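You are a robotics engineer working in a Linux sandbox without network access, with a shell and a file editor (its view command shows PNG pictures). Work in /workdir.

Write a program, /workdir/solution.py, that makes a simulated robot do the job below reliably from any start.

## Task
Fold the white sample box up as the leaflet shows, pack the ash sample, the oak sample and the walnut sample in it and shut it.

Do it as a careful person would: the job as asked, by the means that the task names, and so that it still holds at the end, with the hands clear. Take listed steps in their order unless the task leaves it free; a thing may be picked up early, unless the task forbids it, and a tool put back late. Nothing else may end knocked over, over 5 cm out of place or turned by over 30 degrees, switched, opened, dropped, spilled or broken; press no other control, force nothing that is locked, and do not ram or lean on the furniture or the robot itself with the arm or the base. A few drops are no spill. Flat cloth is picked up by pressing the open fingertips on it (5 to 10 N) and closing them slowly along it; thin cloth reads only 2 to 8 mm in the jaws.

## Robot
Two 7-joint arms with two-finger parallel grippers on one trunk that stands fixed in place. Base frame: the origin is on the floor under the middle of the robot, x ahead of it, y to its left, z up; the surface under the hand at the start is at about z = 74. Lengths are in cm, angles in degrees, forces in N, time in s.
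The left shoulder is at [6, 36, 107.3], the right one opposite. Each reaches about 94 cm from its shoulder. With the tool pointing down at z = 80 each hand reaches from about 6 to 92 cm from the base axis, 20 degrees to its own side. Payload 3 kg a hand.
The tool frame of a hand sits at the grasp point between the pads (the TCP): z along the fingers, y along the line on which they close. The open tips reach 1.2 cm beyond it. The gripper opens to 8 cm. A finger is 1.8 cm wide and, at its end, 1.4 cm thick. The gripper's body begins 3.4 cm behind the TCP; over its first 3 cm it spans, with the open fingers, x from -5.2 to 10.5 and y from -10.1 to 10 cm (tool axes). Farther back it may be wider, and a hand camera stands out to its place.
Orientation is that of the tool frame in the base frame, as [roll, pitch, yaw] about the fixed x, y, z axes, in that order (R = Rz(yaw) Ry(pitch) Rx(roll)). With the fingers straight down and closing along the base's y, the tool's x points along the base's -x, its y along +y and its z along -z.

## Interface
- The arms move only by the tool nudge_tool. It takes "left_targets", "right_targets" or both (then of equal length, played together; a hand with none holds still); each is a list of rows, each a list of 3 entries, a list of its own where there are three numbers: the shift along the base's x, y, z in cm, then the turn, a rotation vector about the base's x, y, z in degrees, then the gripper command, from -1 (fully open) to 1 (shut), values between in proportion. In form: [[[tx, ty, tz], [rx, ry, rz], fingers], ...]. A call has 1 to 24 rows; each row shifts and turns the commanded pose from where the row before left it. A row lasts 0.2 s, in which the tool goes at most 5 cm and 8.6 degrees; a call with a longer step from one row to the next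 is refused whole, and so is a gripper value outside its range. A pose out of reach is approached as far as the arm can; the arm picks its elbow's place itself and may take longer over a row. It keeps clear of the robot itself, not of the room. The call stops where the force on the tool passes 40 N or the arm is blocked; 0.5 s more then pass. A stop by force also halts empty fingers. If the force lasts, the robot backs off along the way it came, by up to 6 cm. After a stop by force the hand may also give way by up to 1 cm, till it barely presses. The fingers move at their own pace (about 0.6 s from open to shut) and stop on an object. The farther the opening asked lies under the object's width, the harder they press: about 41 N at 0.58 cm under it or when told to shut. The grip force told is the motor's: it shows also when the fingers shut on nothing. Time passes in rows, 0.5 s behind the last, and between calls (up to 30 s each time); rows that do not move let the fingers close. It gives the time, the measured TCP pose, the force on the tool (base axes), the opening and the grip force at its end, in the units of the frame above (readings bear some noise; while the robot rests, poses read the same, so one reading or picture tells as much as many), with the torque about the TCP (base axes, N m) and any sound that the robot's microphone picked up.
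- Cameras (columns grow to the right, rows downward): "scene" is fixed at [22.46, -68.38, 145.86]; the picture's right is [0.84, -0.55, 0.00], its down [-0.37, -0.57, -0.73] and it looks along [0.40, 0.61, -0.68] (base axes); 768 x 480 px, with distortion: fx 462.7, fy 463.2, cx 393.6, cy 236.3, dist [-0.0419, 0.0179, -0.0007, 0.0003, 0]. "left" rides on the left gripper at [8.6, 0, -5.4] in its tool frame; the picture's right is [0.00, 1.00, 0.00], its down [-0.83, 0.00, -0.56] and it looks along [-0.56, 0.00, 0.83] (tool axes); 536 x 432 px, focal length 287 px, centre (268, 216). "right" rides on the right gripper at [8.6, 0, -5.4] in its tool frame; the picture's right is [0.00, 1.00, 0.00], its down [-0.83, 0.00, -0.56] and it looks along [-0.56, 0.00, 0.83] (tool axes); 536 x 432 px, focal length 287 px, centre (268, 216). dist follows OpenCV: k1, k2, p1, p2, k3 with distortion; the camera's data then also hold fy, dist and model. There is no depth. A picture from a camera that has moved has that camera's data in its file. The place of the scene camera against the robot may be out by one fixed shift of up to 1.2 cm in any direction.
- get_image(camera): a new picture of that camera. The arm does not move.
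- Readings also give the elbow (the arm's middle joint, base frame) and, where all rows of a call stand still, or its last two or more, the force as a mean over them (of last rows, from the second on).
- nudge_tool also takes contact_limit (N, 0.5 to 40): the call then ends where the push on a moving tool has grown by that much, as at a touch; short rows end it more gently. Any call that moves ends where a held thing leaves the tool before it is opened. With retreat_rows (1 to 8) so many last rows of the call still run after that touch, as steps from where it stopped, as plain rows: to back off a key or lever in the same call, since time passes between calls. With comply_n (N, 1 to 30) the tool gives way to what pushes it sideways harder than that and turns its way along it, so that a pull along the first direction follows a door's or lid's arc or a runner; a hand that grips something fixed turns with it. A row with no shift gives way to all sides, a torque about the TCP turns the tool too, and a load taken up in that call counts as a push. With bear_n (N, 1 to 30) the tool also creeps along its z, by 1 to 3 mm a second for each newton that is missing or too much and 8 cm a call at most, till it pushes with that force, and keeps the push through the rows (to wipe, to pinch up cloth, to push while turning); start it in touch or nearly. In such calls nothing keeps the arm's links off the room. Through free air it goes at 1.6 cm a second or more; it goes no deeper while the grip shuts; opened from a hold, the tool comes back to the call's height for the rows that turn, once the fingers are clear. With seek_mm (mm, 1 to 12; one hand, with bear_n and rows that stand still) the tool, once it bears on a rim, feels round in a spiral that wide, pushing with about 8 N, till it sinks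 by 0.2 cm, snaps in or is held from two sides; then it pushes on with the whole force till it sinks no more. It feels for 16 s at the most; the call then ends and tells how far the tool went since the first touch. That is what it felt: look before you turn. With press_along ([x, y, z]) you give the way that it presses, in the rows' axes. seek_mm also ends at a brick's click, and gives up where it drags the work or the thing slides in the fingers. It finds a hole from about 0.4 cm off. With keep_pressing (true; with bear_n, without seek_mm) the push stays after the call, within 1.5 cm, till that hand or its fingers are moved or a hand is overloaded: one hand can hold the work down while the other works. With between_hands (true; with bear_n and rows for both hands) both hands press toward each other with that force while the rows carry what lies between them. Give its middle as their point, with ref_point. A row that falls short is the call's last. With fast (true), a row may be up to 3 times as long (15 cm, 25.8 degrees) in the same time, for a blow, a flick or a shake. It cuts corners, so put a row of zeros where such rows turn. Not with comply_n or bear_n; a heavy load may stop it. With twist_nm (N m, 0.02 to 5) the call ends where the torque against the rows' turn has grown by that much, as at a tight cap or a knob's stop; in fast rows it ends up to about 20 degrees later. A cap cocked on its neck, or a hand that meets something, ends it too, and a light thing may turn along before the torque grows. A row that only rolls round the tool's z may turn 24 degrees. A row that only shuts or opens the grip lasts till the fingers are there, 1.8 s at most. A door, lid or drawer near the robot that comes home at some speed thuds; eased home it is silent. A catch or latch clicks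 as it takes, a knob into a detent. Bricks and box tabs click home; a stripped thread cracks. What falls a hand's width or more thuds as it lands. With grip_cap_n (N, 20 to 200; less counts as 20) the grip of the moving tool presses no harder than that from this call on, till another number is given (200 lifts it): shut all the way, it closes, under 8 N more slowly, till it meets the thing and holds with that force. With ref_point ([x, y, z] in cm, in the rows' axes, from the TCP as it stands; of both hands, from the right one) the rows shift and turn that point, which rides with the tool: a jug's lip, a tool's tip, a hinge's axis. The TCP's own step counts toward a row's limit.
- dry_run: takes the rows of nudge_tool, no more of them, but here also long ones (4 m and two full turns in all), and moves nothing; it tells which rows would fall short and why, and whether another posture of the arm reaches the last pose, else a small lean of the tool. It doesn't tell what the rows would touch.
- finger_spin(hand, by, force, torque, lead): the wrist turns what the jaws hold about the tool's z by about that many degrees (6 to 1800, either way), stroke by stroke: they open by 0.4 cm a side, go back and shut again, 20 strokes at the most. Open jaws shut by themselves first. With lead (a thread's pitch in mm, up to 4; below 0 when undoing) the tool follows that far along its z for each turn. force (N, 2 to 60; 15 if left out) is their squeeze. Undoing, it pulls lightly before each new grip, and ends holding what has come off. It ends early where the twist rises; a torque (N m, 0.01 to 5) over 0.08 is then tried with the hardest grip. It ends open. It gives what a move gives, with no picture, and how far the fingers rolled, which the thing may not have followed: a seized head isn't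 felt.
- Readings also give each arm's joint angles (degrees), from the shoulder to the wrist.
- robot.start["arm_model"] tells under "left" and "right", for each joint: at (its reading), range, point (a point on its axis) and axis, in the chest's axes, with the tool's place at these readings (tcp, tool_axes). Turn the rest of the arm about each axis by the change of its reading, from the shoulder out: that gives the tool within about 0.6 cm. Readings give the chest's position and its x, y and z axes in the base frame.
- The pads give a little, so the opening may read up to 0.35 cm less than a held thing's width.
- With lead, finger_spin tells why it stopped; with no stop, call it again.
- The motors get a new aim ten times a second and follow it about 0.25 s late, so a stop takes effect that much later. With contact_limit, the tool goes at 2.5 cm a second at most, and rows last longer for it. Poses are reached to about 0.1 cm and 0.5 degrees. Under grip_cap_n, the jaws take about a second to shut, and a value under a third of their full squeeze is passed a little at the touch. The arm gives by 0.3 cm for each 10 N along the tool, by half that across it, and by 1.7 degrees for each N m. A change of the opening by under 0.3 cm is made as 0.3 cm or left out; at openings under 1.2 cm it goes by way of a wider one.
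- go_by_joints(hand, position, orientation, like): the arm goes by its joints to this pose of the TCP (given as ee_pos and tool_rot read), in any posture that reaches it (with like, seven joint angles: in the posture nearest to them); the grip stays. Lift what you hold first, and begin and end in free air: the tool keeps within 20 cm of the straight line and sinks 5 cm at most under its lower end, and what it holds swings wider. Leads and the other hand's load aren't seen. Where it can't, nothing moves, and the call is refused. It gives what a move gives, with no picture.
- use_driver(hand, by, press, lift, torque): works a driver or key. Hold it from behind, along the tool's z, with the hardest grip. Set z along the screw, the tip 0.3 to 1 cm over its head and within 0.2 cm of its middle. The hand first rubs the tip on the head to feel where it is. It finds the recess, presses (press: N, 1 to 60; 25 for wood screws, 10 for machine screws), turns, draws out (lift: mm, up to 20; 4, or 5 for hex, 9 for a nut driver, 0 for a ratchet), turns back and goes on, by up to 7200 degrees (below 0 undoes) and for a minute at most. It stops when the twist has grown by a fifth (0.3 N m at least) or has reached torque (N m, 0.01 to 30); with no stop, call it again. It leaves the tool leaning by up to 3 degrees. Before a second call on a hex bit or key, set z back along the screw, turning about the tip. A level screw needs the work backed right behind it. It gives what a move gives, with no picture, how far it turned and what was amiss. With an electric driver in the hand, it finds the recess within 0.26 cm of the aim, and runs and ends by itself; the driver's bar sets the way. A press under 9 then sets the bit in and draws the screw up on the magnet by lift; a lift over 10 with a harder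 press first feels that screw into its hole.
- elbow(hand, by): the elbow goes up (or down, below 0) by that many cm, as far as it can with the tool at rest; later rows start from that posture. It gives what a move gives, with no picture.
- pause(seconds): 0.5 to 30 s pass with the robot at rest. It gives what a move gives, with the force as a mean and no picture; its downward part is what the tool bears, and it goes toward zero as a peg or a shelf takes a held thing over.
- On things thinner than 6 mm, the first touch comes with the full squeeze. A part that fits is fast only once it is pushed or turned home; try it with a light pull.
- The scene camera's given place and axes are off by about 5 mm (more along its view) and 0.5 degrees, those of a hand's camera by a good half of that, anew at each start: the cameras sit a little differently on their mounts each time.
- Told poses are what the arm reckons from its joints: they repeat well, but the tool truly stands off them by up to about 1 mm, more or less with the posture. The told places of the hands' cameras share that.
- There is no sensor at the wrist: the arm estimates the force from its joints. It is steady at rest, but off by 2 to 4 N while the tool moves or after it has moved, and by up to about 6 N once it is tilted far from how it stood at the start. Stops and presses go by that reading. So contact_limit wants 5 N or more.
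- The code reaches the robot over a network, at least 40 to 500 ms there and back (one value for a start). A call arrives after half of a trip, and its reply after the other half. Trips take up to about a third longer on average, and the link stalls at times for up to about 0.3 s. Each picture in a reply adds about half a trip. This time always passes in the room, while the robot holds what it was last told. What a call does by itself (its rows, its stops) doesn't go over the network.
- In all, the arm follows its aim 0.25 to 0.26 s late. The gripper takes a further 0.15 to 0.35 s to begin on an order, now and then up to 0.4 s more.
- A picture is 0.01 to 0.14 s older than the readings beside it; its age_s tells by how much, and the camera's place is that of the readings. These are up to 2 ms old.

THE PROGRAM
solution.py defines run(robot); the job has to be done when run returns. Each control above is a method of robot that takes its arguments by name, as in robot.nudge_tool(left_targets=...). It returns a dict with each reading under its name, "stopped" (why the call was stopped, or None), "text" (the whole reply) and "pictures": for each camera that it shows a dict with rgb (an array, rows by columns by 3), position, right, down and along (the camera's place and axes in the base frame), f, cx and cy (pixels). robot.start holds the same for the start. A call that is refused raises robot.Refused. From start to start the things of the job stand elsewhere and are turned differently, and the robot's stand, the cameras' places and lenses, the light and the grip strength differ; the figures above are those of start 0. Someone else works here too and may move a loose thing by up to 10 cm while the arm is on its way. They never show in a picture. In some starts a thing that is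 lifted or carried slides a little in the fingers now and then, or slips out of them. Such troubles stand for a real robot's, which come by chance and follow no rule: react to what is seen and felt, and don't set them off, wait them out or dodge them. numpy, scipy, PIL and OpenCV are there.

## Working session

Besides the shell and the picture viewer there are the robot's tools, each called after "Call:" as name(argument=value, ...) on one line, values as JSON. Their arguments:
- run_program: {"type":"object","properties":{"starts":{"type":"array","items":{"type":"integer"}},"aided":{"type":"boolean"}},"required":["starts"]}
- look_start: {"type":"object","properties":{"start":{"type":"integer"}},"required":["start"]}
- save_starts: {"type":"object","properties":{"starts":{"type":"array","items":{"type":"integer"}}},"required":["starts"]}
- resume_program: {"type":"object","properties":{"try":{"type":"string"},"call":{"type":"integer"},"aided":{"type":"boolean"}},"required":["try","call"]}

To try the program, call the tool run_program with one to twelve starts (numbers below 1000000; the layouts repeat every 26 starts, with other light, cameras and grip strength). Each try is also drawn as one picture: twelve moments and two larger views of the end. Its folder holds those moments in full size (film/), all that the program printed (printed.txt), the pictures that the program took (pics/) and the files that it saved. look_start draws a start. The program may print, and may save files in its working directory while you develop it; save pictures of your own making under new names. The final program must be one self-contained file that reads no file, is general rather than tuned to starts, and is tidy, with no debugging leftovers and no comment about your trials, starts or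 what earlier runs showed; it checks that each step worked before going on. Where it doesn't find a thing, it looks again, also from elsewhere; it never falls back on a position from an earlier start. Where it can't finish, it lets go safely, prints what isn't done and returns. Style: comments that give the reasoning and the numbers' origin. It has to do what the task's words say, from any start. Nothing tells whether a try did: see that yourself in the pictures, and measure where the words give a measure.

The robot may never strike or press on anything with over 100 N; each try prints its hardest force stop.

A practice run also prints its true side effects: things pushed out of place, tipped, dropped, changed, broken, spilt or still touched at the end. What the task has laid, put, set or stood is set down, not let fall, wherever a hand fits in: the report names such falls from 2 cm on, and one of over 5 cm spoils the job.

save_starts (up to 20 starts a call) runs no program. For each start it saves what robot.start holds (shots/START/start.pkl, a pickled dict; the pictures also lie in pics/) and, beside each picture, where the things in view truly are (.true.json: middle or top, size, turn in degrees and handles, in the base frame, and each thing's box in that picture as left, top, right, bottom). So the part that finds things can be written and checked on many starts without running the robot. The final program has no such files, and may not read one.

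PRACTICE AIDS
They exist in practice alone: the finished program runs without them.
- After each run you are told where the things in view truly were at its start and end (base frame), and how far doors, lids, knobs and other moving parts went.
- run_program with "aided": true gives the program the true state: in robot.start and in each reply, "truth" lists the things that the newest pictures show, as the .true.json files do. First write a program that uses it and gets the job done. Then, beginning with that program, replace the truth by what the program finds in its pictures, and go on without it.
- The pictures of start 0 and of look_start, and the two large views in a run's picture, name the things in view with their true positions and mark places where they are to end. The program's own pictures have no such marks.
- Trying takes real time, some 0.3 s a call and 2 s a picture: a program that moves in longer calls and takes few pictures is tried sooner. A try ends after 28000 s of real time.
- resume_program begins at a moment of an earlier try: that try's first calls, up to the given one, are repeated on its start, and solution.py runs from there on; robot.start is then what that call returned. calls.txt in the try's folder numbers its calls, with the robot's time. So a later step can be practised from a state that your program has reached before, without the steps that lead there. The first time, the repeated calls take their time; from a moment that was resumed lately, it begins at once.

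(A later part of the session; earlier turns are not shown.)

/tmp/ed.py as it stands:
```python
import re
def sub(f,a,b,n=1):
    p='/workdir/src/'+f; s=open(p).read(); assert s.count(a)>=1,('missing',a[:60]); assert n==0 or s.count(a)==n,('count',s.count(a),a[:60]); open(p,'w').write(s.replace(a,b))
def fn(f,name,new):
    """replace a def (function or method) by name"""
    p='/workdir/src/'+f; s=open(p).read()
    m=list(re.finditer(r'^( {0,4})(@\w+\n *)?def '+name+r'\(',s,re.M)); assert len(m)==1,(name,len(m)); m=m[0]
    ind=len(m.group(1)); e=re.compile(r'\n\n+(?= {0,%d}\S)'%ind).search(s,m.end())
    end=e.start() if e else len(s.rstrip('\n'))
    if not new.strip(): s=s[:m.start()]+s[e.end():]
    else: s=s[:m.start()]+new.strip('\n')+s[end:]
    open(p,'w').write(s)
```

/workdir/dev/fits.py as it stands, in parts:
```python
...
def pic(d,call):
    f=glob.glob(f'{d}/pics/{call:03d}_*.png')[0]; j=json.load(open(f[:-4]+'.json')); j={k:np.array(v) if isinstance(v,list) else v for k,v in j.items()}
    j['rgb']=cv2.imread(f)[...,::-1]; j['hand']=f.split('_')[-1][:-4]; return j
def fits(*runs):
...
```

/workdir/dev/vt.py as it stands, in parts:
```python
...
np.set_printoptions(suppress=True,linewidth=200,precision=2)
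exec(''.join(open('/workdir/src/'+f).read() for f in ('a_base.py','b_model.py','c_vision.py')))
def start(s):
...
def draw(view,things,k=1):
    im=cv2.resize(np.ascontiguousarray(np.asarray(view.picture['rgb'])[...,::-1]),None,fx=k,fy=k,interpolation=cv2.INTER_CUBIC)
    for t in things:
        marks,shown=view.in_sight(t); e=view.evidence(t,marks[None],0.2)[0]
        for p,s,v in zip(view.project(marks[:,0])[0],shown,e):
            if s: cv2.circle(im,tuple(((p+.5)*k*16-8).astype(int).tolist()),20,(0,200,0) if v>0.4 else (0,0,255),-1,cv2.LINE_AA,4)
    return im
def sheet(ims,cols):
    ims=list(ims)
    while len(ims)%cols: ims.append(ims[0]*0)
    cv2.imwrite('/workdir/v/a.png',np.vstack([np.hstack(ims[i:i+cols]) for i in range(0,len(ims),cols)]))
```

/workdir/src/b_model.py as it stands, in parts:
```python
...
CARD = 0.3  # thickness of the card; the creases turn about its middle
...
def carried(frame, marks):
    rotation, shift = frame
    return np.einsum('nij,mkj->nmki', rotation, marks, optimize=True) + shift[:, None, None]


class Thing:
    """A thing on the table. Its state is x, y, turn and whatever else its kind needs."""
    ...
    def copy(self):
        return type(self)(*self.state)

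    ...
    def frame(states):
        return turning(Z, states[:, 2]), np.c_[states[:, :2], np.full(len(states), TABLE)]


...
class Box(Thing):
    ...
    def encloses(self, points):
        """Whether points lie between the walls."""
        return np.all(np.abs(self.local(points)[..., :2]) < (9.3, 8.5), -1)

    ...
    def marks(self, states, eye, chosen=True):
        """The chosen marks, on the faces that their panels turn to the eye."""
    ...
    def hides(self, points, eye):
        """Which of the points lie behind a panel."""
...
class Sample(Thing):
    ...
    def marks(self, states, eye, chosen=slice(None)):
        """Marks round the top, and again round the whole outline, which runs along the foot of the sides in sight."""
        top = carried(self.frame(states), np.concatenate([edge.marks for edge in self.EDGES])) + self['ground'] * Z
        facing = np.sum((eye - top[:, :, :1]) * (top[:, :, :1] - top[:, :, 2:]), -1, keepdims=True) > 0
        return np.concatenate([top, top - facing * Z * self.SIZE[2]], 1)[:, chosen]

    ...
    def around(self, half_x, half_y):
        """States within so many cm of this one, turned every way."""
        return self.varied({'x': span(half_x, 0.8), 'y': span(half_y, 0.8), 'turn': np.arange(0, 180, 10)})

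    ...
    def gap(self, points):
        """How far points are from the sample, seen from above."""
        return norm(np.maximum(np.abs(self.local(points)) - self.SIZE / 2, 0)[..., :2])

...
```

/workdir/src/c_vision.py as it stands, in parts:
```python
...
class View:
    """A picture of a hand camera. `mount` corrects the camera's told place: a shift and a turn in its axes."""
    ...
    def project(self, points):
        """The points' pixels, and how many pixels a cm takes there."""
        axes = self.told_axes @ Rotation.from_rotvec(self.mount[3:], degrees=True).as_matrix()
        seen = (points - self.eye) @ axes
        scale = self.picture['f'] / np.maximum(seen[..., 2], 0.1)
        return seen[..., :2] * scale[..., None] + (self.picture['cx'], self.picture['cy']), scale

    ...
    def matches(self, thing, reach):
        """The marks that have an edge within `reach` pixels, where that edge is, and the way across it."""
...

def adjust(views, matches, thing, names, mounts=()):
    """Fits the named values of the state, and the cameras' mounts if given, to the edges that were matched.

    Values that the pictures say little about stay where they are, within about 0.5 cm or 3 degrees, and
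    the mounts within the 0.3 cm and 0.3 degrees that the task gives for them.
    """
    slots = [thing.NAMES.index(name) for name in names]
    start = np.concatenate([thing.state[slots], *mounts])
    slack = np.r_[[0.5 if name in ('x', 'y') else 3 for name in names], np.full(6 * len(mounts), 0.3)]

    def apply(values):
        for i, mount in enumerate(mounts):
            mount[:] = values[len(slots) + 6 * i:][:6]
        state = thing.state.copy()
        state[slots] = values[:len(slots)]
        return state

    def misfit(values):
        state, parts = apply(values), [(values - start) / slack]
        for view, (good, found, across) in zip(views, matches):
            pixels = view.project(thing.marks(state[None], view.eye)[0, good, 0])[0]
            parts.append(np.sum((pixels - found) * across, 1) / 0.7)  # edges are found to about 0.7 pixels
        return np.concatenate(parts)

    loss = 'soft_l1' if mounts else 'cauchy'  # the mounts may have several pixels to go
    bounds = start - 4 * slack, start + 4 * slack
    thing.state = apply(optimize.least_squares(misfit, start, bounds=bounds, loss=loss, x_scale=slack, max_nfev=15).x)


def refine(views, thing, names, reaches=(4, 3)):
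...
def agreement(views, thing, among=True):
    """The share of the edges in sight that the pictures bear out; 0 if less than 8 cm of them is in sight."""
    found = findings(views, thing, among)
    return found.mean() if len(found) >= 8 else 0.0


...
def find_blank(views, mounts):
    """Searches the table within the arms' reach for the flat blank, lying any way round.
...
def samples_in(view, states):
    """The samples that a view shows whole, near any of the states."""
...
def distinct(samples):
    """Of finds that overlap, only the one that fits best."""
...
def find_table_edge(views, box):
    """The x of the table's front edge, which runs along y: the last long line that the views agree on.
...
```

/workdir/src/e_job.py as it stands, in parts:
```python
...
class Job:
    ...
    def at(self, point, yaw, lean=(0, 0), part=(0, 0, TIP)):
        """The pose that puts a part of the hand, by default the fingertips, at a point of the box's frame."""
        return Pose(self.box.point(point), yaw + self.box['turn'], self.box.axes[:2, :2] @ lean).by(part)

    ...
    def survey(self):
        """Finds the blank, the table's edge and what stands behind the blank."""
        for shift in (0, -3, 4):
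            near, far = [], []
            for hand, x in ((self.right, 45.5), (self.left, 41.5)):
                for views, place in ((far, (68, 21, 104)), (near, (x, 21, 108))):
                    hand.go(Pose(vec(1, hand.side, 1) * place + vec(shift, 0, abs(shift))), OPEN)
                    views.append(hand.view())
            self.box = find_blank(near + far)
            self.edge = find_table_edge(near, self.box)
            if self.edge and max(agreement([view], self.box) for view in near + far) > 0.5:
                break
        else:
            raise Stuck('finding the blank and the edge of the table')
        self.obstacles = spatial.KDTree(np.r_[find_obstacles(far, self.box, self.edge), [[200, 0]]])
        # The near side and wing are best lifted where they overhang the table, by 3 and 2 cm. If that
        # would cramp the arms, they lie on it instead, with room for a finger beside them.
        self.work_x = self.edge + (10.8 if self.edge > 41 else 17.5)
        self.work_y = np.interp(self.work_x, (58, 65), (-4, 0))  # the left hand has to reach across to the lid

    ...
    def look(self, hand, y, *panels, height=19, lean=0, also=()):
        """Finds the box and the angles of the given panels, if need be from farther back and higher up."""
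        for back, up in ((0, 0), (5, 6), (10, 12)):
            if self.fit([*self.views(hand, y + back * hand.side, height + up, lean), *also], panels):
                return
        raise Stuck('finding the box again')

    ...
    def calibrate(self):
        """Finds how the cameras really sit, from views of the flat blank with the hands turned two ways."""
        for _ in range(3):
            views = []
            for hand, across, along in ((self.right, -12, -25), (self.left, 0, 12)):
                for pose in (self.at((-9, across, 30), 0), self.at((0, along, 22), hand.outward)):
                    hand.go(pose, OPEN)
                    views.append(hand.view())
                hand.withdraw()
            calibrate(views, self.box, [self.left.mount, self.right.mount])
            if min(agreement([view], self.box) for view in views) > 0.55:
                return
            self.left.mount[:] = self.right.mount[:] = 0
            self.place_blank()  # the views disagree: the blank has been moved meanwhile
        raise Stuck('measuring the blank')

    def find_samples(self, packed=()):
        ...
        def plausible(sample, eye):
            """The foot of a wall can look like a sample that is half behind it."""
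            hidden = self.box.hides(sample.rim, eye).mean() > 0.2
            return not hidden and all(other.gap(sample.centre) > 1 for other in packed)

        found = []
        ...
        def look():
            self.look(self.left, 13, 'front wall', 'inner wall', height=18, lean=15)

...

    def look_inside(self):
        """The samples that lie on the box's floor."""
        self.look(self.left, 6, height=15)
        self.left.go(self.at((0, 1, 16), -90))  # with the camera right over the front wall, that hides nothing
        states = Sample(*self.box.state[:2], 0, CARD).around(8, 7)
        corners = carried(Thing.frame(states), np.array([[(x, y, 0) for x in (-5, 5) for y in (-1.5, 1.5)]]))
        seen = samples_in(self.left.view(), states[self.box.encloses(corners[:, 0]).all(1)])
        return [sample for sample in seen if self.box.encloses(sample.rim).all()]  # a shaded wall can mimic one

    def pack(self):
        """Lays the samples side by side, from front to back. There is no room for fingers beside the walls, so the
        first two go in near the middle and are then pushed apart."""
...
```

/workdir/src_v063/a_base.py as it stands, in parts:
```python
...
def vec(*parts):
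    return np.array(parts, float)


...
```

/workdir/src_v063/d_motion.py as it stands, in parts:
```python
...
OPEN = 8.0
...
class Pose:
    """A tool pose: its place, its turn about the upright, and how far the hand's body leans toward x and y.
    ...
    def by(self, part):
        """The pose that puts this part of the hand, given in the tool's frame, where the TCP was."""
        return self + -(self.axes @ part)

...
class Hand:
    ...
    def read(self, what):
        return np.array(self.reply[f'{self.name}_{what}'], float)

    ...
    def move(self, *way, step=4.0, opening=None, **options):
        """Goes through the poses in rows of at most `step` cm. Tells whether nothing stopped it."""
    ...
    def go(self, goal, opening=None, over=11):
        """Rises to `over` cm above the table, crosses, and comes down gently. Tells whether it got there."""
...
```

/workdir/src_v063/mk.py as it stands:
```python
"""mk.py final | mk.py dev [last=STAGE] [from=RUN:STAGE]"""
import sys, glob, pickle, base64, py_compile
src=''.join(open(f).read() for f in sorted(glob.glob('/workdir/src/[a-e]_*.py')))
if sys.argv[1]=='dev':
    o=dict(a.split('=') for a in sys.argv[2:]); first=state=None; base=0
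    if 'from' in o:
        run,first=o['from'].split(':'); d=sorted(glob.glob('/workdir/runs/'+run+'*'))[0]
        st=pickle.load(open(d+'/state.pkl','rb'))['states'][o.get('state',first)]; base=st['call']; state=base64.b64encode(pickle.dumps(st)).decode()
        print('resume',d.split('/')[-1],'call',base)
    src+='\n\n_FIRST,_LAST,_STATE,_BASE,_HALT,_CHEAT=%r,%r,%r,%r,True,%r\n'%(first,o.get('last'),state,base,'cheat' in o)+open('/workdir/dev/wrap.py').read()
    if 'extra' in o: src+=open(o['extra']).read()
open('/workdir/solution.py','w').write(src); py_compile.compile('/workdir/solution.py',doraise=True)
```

```bash
cd /workdir && python3 - <<'EOF'
exec(open('dev/ed.py').read())
fn('c_vision.py','adjust','''
def adjust(views, matches, thing, names, mounts=()):
    """Fits the named values of the state, and the cameras' mounts if given, to the edges that were matched.

    Values that the pictures say little about stay where they are, within about 0.5 cm or 3 degrees. The mounts
    stay near zero, within the 0.3 cm and 0.3 degrees, more along the view, that the task gives for them.
    """
    slots = [thing.NAMES.index(name) for name in names]
    start, expected = np.concatenate([thing.state[slots], *mounts]), np.r_[thing.state[slots], [0] * 6 * len(mounts)]
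    slack = np.r_[[0.5 if name in ('x', 'y') else 3 for name in names], [0.3, 0.3, 0.45, 0.3, 0.3, 0.3] * len(mounts)]

    def apply(values):
        for i, mount in enumerate(mounts):
            mount[:] = values[len(slots) + 6 * i:][:6]
        state = thing.state.copy()
        state[slots] = values[:len(slots)]
        return state

    def misfit(values):
        state, parts = apply(values), [(values - expected) / slack]
        for view, (good, found, across) in zip(views, matches):
            pixels = view.project(thing.marks(state[None], view.eye)[0, good, 0])[0]
            parts.append(np.sum((pixels - found) * across, 1) / 0.7)  # edges are found to about 0.7 pixels
        return np.concatenate(parts)

    loss = 'soft_l1' if mounts else 'cauchy'  # the mounts may have several pixels to go
    bounds = start - 4 * slack, start + 4 * slack
    thing.state = apply(optimize.least_squares(misfit, start, bounds=bounds, loss=loss, x_scale=slack, max_nfev=15).x)
''')
EOF
cat > /tmp/a.py <<'EOF'
exec(open('/workdir/dev/fits.py').read())
ims=[]
for d in ('runs/053_start3','runs/064_start28'):
    files=[x for x in sorted((x for x in glob.glob(d+'/pics/*.png')),key=lambda x:int(x.split('/')[-1].split('_')[0])) if '/000_' not in x and 'scene' not in x][:4]
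    M={'left':np.zeros(6),'right':np.zeros(6)}; V=[]
    for f in files: p=pic(d,int(f.split('/')[-1].split('_')[0])); V.append(View(p,M[p['hand']]))
    b=find_blank(V,[M['left'],M['right']]); print(M,b.state[:3])
    for v in V[2:]:
        im=draw(v,[b],3); g,fo,ac=v.matches(b,10); 
        for q in fo: cv2.circle(im,tuple(((q+.5)*3-.5).astype(int).tolist()),2,(255,0,0),-1)
        ims.append(im[:870,:800])
sheet(ims,2)
EOF
python3 /tmp/a.py
```

```text
{'left': array([-0.33, -0.02,  0.09, -0.73,  0.07, -0.17]), 'right': array([ 0.35,  0.11, -0.03,  0.3 , -0.25, -0.  ])} [ 62.84 -18.98   1.72]
{'left': array([-0.53, -0.63,  1.77, -0.87,  0.01, -0.78]), 'right': array([ 0.64,  0.49, -0.75,  0.04, -0.14, -0.54])} [ 61.62 -13.09 -17.36]
```

View /workdir/v/a.png

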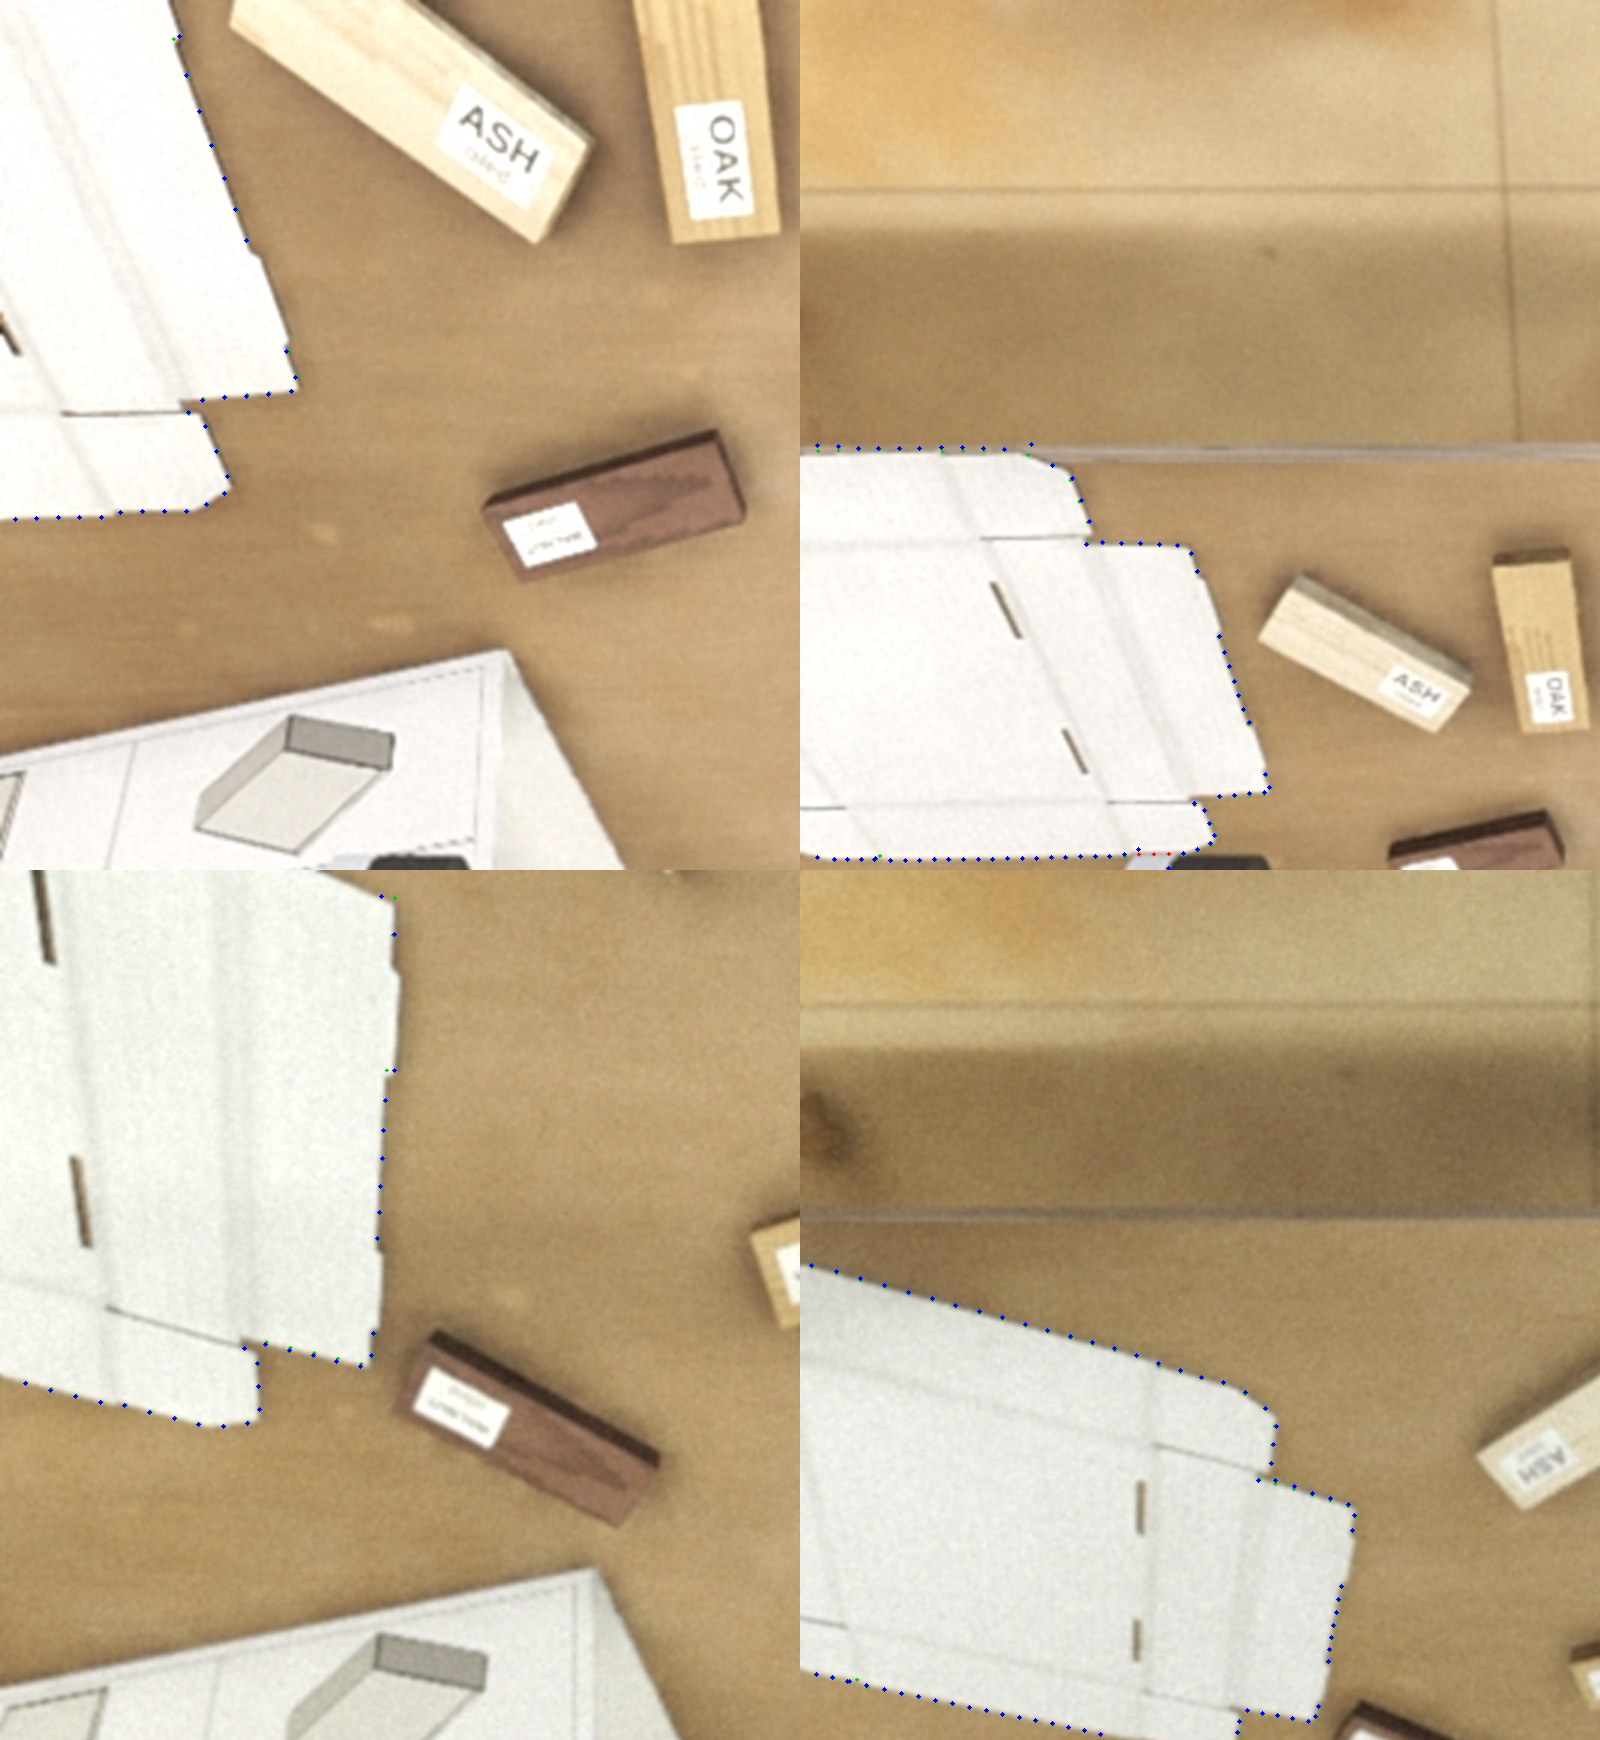

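```bash
cd /workdir && python3 - <<'EOF'
exec(open('dev/ed.py').read())
sub('e_job.py','''            near, far = [], []
            for hand, x in ((self.right, 45.5), (self.left, 41.5)):
                for views, place in ((far, (68, 21, 104)), (near, (x, 21, 108))):
                    hand.go(Pose(vec(1, hand.side, 1) * place + vec(shift, 0, abs(shift))), OPEN)
                    views.append(hand.view())
            self.box = find_blank(near + far)
            self.edge = find_table_edge(near, self.box)
            if self.edge and max(agreement([view], self.box) for view in near + far) > 0.5:
                break
''','''            far, turned, near = [], [], []
            for hand, x in ((self.right, 45.5), (self.left, 41.5)):
                hand.mount[:] = 0
                for views, place, yaw in ((far, (68, 21, 104), 0), (turned, (60, 11, 100), hand.outward),
                                          (near, (x, 21, 108), 0)):
                    hand.go(Pose(vec(1, hand.side, 1) * place + vec(shift, 0, abs(shift)), yaw), OPEN)
                    views.append(hand.view())
            self.box = find_blank(far + turned + near, [self.left.mount, self.right.mount])
            self.edge = find_table_edge(near, self.box)
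            if self.edge and agreement(far + turned + near, self.box) > 0.85:
                break
''')
sub('e_job.py','''        """Finds how the cameras really sit, from views of the flat blank with the hands turned two ways."""
        for _ in range(3):
            views = []
''','''        """Finds more exactly how the cameras sit, now that both can see the flat blank from close by."""
        for _ in range(3):
            views, rough = [], (self.left.mount.copy(), self.right.mount.copy())
''')
sub('e_job.py','self.left.mount[:] = self.right.mount[:] = 0\n','self.left.mount[:], self.right.mount[:] = rough\n')
sub('e_job.py','''            """The foot of a wall can look like a sample that is half behind it."""
            hidden = self.box.hides(sample.rim, eye).mean() > 0.2
            return not hidden and all(other.gap(sample.centre) > 1 for other in packed)
''','''            """Seen from aside, the walls and what lies between them make lines that can pass for a sample."""
            walled = self.box['front wall'] > 45 and self.box.encloses(sample.rim).any()
            return not walled and self.box.hides(sample.rim, eye).mean() < 0.2
''')
fn('e_job.py','look_inside','''
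    def look_inside(self):
        """The samples that lie on the box's floor. With the camera right over the front wall, that hides nothing."""
        self.look(self.left, 6, height=15)
        states, seen = Sample(*self.box.state[:2], 0, CARD).around(8, 7), []
        corners = carried(Thing.frame(states), np.array([[(x, y, 0) for x in (-5, 5) for y in (-1.5, 1.5)]]))
        for x in (2, -2):
            self.left.move(self.at((x, 1, 17), -90))
            seen += samples_in(self.left.view(), states[self.box.encloses(corners[:, 0]).all(1)])
        return distinct([sample for sample in seen if self.box.encloses(sample.rim).all()])
''')
EOF
python3 src/mk.py dev last=calibrate; awk 'length>120' src/[a-e]_*.py; grep -n "def calibrate" -A14 src/c_vision.py
```

```text
229:def calibrate(views, box, mounts):
230-    """Fits the cameras' mounts to views of the flat blank, taken with the hands turned two ways.
231-
232-    Such views say little about the turn, so that is taken as the mean of what they show one by one.
233-    """
234-    copies = [box.copy() for _ in views]
235-    for view, copy in zip(views, copies):
236-        close_in([view], copy, 0.6)
237-        refine([view], copy, Thing.NAMES)
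238-    box.state = np.mean([copy.state for copy in copies], 0)
239-    adjust(views, [view.matches(copy, 4) for view, copy in zip(views, copies)], box, ['x', 'y'], mounts)
240-
241-
242-def samples_in(view, states):
243-    """The samples that a view shows whole, near any of the states."""
```

Call:
run_program(starts=[28,3,24,1], aided=true)

```text
start 28: the program ran to its end; ended at 216 s after 125 calls; force stops 0; side effects: none; picture: runs/065_start28/film.png
truly, at the start (base frame, cm): white sample box middle [61.4, -13.2, 74.1], turned 162.0 degrees; ash sample middle [53.7, 20.1, 74.8], turned -56.0 degrees; white sample box inside top [61.4, -13.4, 74.3], turned 162.0 degrees; oak sample middle [69.7, 24.7, 74.8], turned -73.0 degrees; walnut sample middle [78.5, 8.8, 74.8], turned -124.0 degrees; white sample box back wall middle [58.0, -23.8, 74.1], turned to -0.0 degrees (shut 90.0, open 0.0); white sample box left back ear middle [69.0, -27.3, 74.1], turned to 0.0 degrees (shut 90.0, open 0.0); white sample box right back ear middle [47.0, -20.1, 74.1], turned to 0.0 degrees (shut 90.0, open 0.0); white sample box left side middle [72.5, -16.8, 74.1], turned to 0.0 degrees (shut 90.0, open 0.0); white sample box right side middle [50.4, -9.6, 74.1], turned to 0.0 degrees (shut 90.0, open 0.0); white sample box lid middle [54.7, -33.9, 74.1], turned to 0.0 degrees (shut 90.0, open 0.0); white sample box front wall middle [64.9, -2.6, 74.1], turned to -0.0 degrees (shut 90.0, open 0.0); white sample box left lid wing middle [64.6, -37.5, 74.1], turned to 0.0 degrees (shut 90.0, open 0.0); white sample box right lid wing middle [44.5, -30.9, 74.1], turned to 0.0 degrees (shut 90.0, open 0.0); white sample box wall top middle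 [65.8, 0.0, 74.1], turned to -0.0 degrees (shut 90.0, open 0.0); white sample box left front ear middle [76.0, -6.1, 74.1], turned to -0.0 degrees (shut 90.0, open 0.0)
truly, at the end (base frame, cm): white sample box middle [54.4, -4.9, 74.1], turned 179.0 degrees; ash sample middle [49.6, 25.2, 74.8], turned -90.0 degrees; white sample box inside top [54.4, -5.1, 74.3], turned 179.0 degrees; oak sample middle [69.7, 24.7, 74.8], turned -73.0 degrees; walnut sample middle [57.7, 25.5, 74.8], turned -90.0 degrees; white sample box lid flap middle [53.6, -36.8, 74.2], turned to -0.0 degrees (shut 90.0, open 0.0); white sample box right lid wing middle [43.2, -26.7, 74.2], turned to 0.0 degrees (shut 90.0, open 0.0); white sample box lid middle [53.9, -26.7, 74.2], turned to 0.0 degrees (shut 90.0, open 0.0); white sample box left lid wing middle [64.4, -27.2, 74.2], turned to 0.0 degrees (shut 90.0, open 0.0); white sample box back wall middle [54.1, -16.1, 74.1], turned to -0.0 degrees (shut 90.0, open 0.0); white sample box right back ear middle [42.5, -15.7, 74.2], turned to 0.0 degrees (shut 90.0, open 0.0); white sample box inner wall middle [54.8, 11.7, 74.2], turned to -0.0 degrees (shut 90.0, open 0.0); white sample box left back ear middle [65.7, -16.3, 74.2], turned to 0.0 degrees (shut 90.0, open 0.0); white sample box wall top middle [54.7, 9.0, 74.2], turned to -0.0 degrees (shut 90.0, open 0.0); white sample box right front ear middle [43.0, 6.6, 74.2], turned to 0.1 degrees (shut 90.0, open 0.0); white sample box front wall middle [54.6, 6.2, 74.2], turned to 0.0 degrees (shut 90.0, open 0.0)
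truly, parts that move: white sample box back wall turns from 90 (shut) to 0 (open) degrees: -0 at the start, -0 to -0 on the way, -0 at the end; white sample box left back ear turns from 90 (shut) to 0 (open) degrees: 0 at the start, 0 to 0 on the way, 0 at the end; white sample box right back ear turns from 90 (shut) to 0 (open) degrees: 0 at the start, 0 to 0 on the way, 0 at the end; white sample box left side turns from 90 (shut) to 0 (open) degrees: 0 at the start, -0.1 to 0 on the way, -0 at the end; white sample box right side turns from 90 (shut) to 0 (open) degrees: 0 at the start, 0 to 0 on the way, -0 at the end; white sample box lid turns from 90 (shut) to 0 (open) degrees: 0 at the start, 0 to 0 on the way, 0 at the end; white sample box front wall turns from 90 (shut) to 0 (open) degrees: -0 at the start, -0 to -0 on the way, 0 at the end; white sample box left lid wing turns from 90 (shut) to 0 (open) degrees: 0 at the start, 0 to 0 on the way, 0 at the end

start 3: the program ran to its end; ended at 248 s after 120 calls; force stops 0; side effects: none; picture: runs/065_start3/film.png
truly, at the start (base frame, cm): white sample box middle [62.6, -19.1, 74.1], turned -179.0 degrees; ash sample middle [60.1, 8.2, 74.8], turned 53.0 degrees; white sample box inside top [62.6, -19.2, 74.3], turned -179.0 degrees; oak sample middle [59.4, 17.9, 74.8], turned 5.0 degrees; walnut sample middle [76.0, 12.8, 74.8], turned -74.0 degrees; white sample box right back ear middle [51.2, -30.4, 74.1], turned to 0.0 degrees (shut 90.0, open 0.0); white sample box right side middle [51.0, -19.3, 74.1], turned to 0.0 degrees (shut 90.0, open 0.0); white sample box back wall middle [62.8, -30.2, 74.1], turned to -0.0 degrees (shut 90.0, open 0.0); white sample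 box right lid wing middle [52.5, -41.3, 74.1], turned to 0.0 degrees (shut 90.0, open 0.0); white sample box right front ear middle [50.7, -8.1, 74.1], turned to -0.0 degrees (shut 90.0, open 0.0); white sample box lid middle [63.1, -40.8, 74.1], turned to 0.0 degrees (shut 90.0, open 0.0); white sample box inner wall middle [62.2, -2.4, 74.1], turned to -0.0 degrees (shut 90.0, open 0.0); white sample box front wall middle [62.3, -7.9, 74.1], turned to -0.0 degrees (shut 90.0, open 0.0); white sample box wall top middle [62.3, -5.2, 74.1], turned to -0.0 degrees (shut 90.0, open 0.0); white sample box left back ear middle [74.4, -29.9, 74.1], turned to 0.0 degrees (shut 90.0, open 0.0); white sample box left side middle [74.2, -18.8, 74.1], turned to 0.0 degrees (shut 90.0, open 0.0)
truly, at the end (base frame, cm): white sample box middle [59.6, -3.8, 74.2], turned 178.0 degrees; ash sample middle [62.9, 26.4, 74.8], turned 90.0 degrees; white sample box inside top [59.6, -4.0, 74.3], turned 178.0 degrees; oak sample middle [54.7, 26.3, 74.8], turned -90.0 degrees; walnut sample middle [71.7, 25.8, 74.8], turned -90.0 degrees; white sample box right lid wing middle [48.2, -25.5, 74.2], turned to 0.0 degrees (shut 90.0, open 0.0); white sample box lid flap middle [58.4, -35.7, 74.2], turned to -0.0 degrees (shut 90.0, open 0.0); white sample box lid middle [58.8, -25.5, 74.2], turned to 0.0 degrees (shut 90.0, open 0.0); white sample box right back ear middle [47.6, -14.4, 74.2], turned to 0.0 degrees (shut 90.0, open 0.0); white sample box back wall middle [59.2, -14.9, 74.2], turned to -0.0 degrees (shut 90.0, open 0.0); white sample box left lid wing middle [69.4, -26.2, 74.2], turned to 0.0 degrees (shut 90.0, open 0.0); white sample box inner wall middle [60.2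, 12.8, 74.2], turned to -0.0 degrees (shut 90.0, open 0.0); white sample box right front ear middle [48.4, 7.9, 74.2], turned to 0.0 degrees (shut 90.0, open 0.0); white sample box wall top middle [60.1, 10.1, 74.2], turned to -0.0 degrees (shut 90.0, open 0.0); white sample box front wall middle [60.0, 7.3, 74.2], turned to 0.0 degrees (shut 90.0, open 0.0); white sample box left back ear middle [70.8, -15.3, 74.2], turned to 0.1 degrees (shut 90.0, open 0.0)
truly, parts that move: white sample box right back ear turns from 90 (shut) to 0 (open) degrees: 0 at the start, 0 to 0 on the way, 0 at the end; white sample box right side turns from 90 (shut) to 0 (open) degrees: 0 at the start, 0 to 0 on the way, 0 at the end; white sample box back wall turns from 90 (shut) to 0 (open) degrees: -0 at the start, -0 to -0 on the way, -0 at the end; white sample box right lid wing turns from 90 (shut) to 0 (open) degrees: 0 at the start, 0 to 0 on the way, 0 at the end; white sample box right front ear turns from 90 (shut) to 0 (open) degrees: -0 at the start, -0 to -0 on the way, 0 at the end; white sample box lid turns from 90 (shut) to 0 (open) degrees: 0 at the start, 0 to 0 on the way, 0 at the end; white sample box inner wall turns from 90 (shut) to 0 (open) degrees: -0 at the start, -0 to -0 on the way, -0 at the end; white sample box front wall turns from 90 (shut) to 0 (open) degrees: -0 at the start, -0 to -0 on the way, 0 at the end

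start 24: the program ran to its end; ended at 349 s after 179 calls; force stops 0; side effects: none; picture: runs/065_start24/film.png
truly, at the start (base frame, cm): white sample box middle [61.1, -23.8, 74.1], turned 153.0 degrees; ash sample middle [69.8, 3.0, 74.8], turned 43.0 degrees; white sample box inside top [61.0, -24.0, 74.3], turned 153.0 degrees; oak sample middle [53.2, 10.7, 74.8], turned 95.0 degrees; walnut sample middle [85.3, 11.9, 74.8], turned 30.0 degrees; white sample box back wall middle [55.9, -33.7, 74.1], turned to -0.0 degrees (shut 90.0, open 0.0); white sample box left back ear middle [66.2, -39.0, 74.1], turned to 0.0 degrees (shut 90.0, open 0.0); white sample box left side middle [71.4, -29.2, 74.1], turned to 0.0 degrees (shut 90.0, open 0.0); white sample box lid middle [51.0, -43.1, 74.1], turned to 0.0 degrees (shut 90.0, open 0.0); white sample box right back ear middle [45.7, -28.3, 74.1], turned to 0.0 degrees (shut 90.0, open 0.0); white sample box left lid wing middle [60.3, -48.3, 74.1], turned to 0.0 degrees (shut 90.0, open 0.0); white sample box right side middle [50.7, -18.5, 74.1], turned to 0.0 degrees (shut 90.0, open 0.0); white sample box right lid wing middle [41.5, -38.5, 74.1], turned to 0.0 degrees (shut 90.0, open 0.0); white sample box front wall middle [66.2, -14.0, 74.1], turned to -0.0 degrees (shut 90.0, open 0.0); white sample box left front ear middle [76.5, -19.2, 74.1], turned to -0.0 degrees (shut 90.0, open 0.0); white sample box wall top middle [67.5, -11.5, 74.1], turned to -0.0 degrees (shut 90.0, open 0.0)
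truly, at the end (base frame, cm): white sample box middle [55.3, -4.2, 74.2], turned 178.0 degrees; ash sample middle [58.6, 25.5, 74.8], turned 90.0 degrees; white sample box inside top [55.3, -4.3, 74.3], turned 178.0 degrees; oak sample middle [49.9, 25.6, 74.8], turned 90.0 degrees; walnut sample middle [66.9, 25.6, 74.8], turned -91.0 degrees; white sample box lid flap middle [54.1, -36.0, 74.2], turned to -0.0 degrees (shut 90.0, open 0.0); white sample box right lid wing middle [43.9, -25.8, 74.2], turned to 0.0 degrees (shut 90.0, open 0.0); white sample box lid middle [54.5, -25.9, 74.2], turned to 0.1 degrees (shut 90.0, open 0.0); white sample box left lid wing middle [65.0, -26.6, 74.1], turned to 0.0 degrees (shut 90.0, open 0.0); white sample box right back ear middle [43.3, -14.8, 74.1], turned to 0.0 degrees (shut 90.0, open 0.0); white sample box back wall middle [54.9, -15.3, 74.2], turned to -0.0 degrees (shut 90.0, open 0.0); white sample box inner wall middle [55.9, 12.5, 74.2], turned to 0.0 degrees (shut 90.0, open 0.0); white sample box wall top middle [55.8, 9.7, 74.2], turned to -0.0 degrees (shut 90.0, open 0.0); white sample box left back ear middle [66.4, -15.7, 74.2], turned to 0.1 degrees (shut 90.0, open 0.0); white sample box right front ear middle [44.1, 7.5, 74.2], turned to 0.0 degrees (shut 90.0, open 0.0); white sample box front wall middle [55.7, 7.0, 74.2], turned to 0.0 degrees (shut 90.0, open 0.0)
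truly, parts that move: white sample box back wall turns from 90 (shut) to 0 (open) degrees: -0 at the start, -0 to -0 on the way, -0 at the end; white sample box left back ear turns from 90 (shut) to 0 (open) degrees: 0 at the start, 0 to 0.1 on the way, 0.1 at the end; white sample box left side turns from 90 (shut) to 0 (open) degrees: 0 at the start, 0 to 0 on the way, 0 at the end; white sample box lid turns from 90 (shut) to 0 (open) degrees: 0 at the start, 0 to 0.1 on the way, 0.1 at the end; white sample box right back ear turns from 90 (shut) to 0 (open) degrees: 0 at the start, 0 to 0 on the way, 0 at the end; white sample box left lid wing turns from 90 (shut) to 0 (open) degrees: 0 at the start, 0 to 0 on the way, 0 at the end; white sample box right side turns from 90 (shut) to 0 (open) degrees: 0 at the start, -0.7 to 0 on the way, -0.6 at the end; white sample box right lid wing turns from 90 (shut) to 0 (open) degrees: 0 at the start, 0 to 0 on the way, 0 at the end

start 1: the program ran to its end; ended at 290 s after 174 calls; force stops 0; side effects: none; picture: runs/065_start1/film.png
truly, at the start (base frame, cm): white sample box middle [66.2, -1.2, 74.1], turned 133.0 degrees; ash sample middle [46.1, 34.1, 74.8], turned -84.0 degrees; white sample box inside top [66.1, -1.3, 74.3], turned 133.0 degrees; oak sample middle [53.5, 22.4, 74.8], turned -17.0 degrees; walnut sample middle [83.2, 24.0, 74.8], turned 80.0 degrees; white sample box right lid wing middle [42.9, -8.4, 74.1], turned to 0.0 degrees (shut 90.0, open 0.0); white sample box right back ear middle [50.2, -0.2, 74.1], turned to 0.0 degrees (shut 90.0, open 0.0); white sample box lid middle [50.3, -16.0, 74.1], turned to 0.0 degrees (shut 90.0, open 0.0); white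 sample box back wall middle [58.1, -8.8, 74.1], turned to -0.0 degrees (shut 90.0, open 0.0); white sample box lid flap middle [42.9, -22.9, 74.1], turned to 0.0 degrees (shut 90.0, open 0.0); white sample box right side middle [58.3, 7.3, 74.1], turned to 0.0 degrees (shut 90.0, open 0.0); white sample box left lid wing middle [57.3, -24.0, 74.1], turned to 0.0 degrees (shut 90.0, open 0.0); white sample box right front ear middle [66.6, 14.9, 74.1], turned to -0.0 degrees (shut 90.0, open 0.0); white sample box left back ear middle [66.0, -17.3, 74.1], turned to 0.0 degrees (shut 90.0, open 0.0); white sample box left side middle [74.2, -9.7, 74.1], turned to 0.0 degrees (shut 90.0, open 0.0); white sample box front wall middle [74.4, 6.4, 74.1], turned to -0.0 degrees (shut 90.0, open 0.0)
truly, at the end (base frame, cm): white sample box middle [56.3, -3.6, 74.2], turned 179.0 degrees; ash sample middle [46.1, 34.1, 74.8], turned -84.0 degrees; white sample box inside top [56.3, -3.7, 74.3], turned 179.0 degrees; oak sample middle [56.4, 23.0, 74.8], turned 0.0 degrees; walnut sample middle [65.8, 25.9, 74.8], turned 69.0 degrees; white sample box lid flap middle [55.7, -35.4, 74.2], turned to -0.0 degrees (shut 90.0, open 0.0); white sample box right lid wing middle [45.3, -25.4, 74.2], turned to 0.0 degrees (shut 90.0, open 0.0); white sample box lid middle [55.9, -25.3, 74.2], turned to 0.0 degrees (shut 90.0, open 0.0); white sample box right back ear middle [44.5, -14.4, 74.2], turned to 0.0 degrees (shut 90.0, open 0.0); white sample box left lid wing middle [66.5, -25.8, 74.2], turned to 0.0 degrees (shut 90.0, open 0.0); white sample box back wall middle [56.1, -14.7, 74.2], turned to -0.0 degrees (shut 90.0, open 0.0); white sample box inner wall middle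 [56.6, 13.1, 74.2], turned to 0.0 degrees (shut 90.0, open 0.0); white sample box wall top middle [56.5, 10.4, 74.2], turned to -0.0 degrees (shut 90.0, open 0.0); white sample box right front ear middle [44.9, 7.9, 74.2], turned to 0.1 degrees (shut 90.0, open 0.0); white sample box left back ear middle [67.7, -14.8, 74.2], turned to 0.0 degrees (shut 90.0, open 0.0); white sample box front wall middle [56.5, 7.6, 74.2], turned to -0.0 degrees (shut 90.0, open 0.0)
truly, parts that move: white sample box right lid wing turns from 90 (shut) to 0 (open) degrees: 0 at the start, 0 to 0 on the way, 0 at the end; white sample box right back ear turns from 90 (shut) to 0 (open) degrees: 0 at the start, 0 to 0 on the way, 0 at the end; white sample box lid turns from 90 (shut) to 0 (open) degrees: 0 at the start, 0 to 0 on the way, 0 at the end; white sample box back wall turns from 90 (shut) to 0 (open) degrees: -0 at the start, -0 to -0 on the way, -0 at the end; white sample box lid flap turns from 90 (shut) to 0 (open) degrees: 0 at the start, 0 to 0 on the way, -0 at the end; white sample box right side turns from 90 (shut) to 0 (open) degrees: 0 at the start, 0 to 0 on the way, -0 at the end; white sample box left lid wing turns from 90 (shut) to 0 (open) degrees: 0 at the start, 0 to 0 on the way, 0 at the end; white sample box right front ear turns from 90 (shut) to 0 (open) degrees: -0 at the start, -0 to 0.1 on the way, 0.1 at the end
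```

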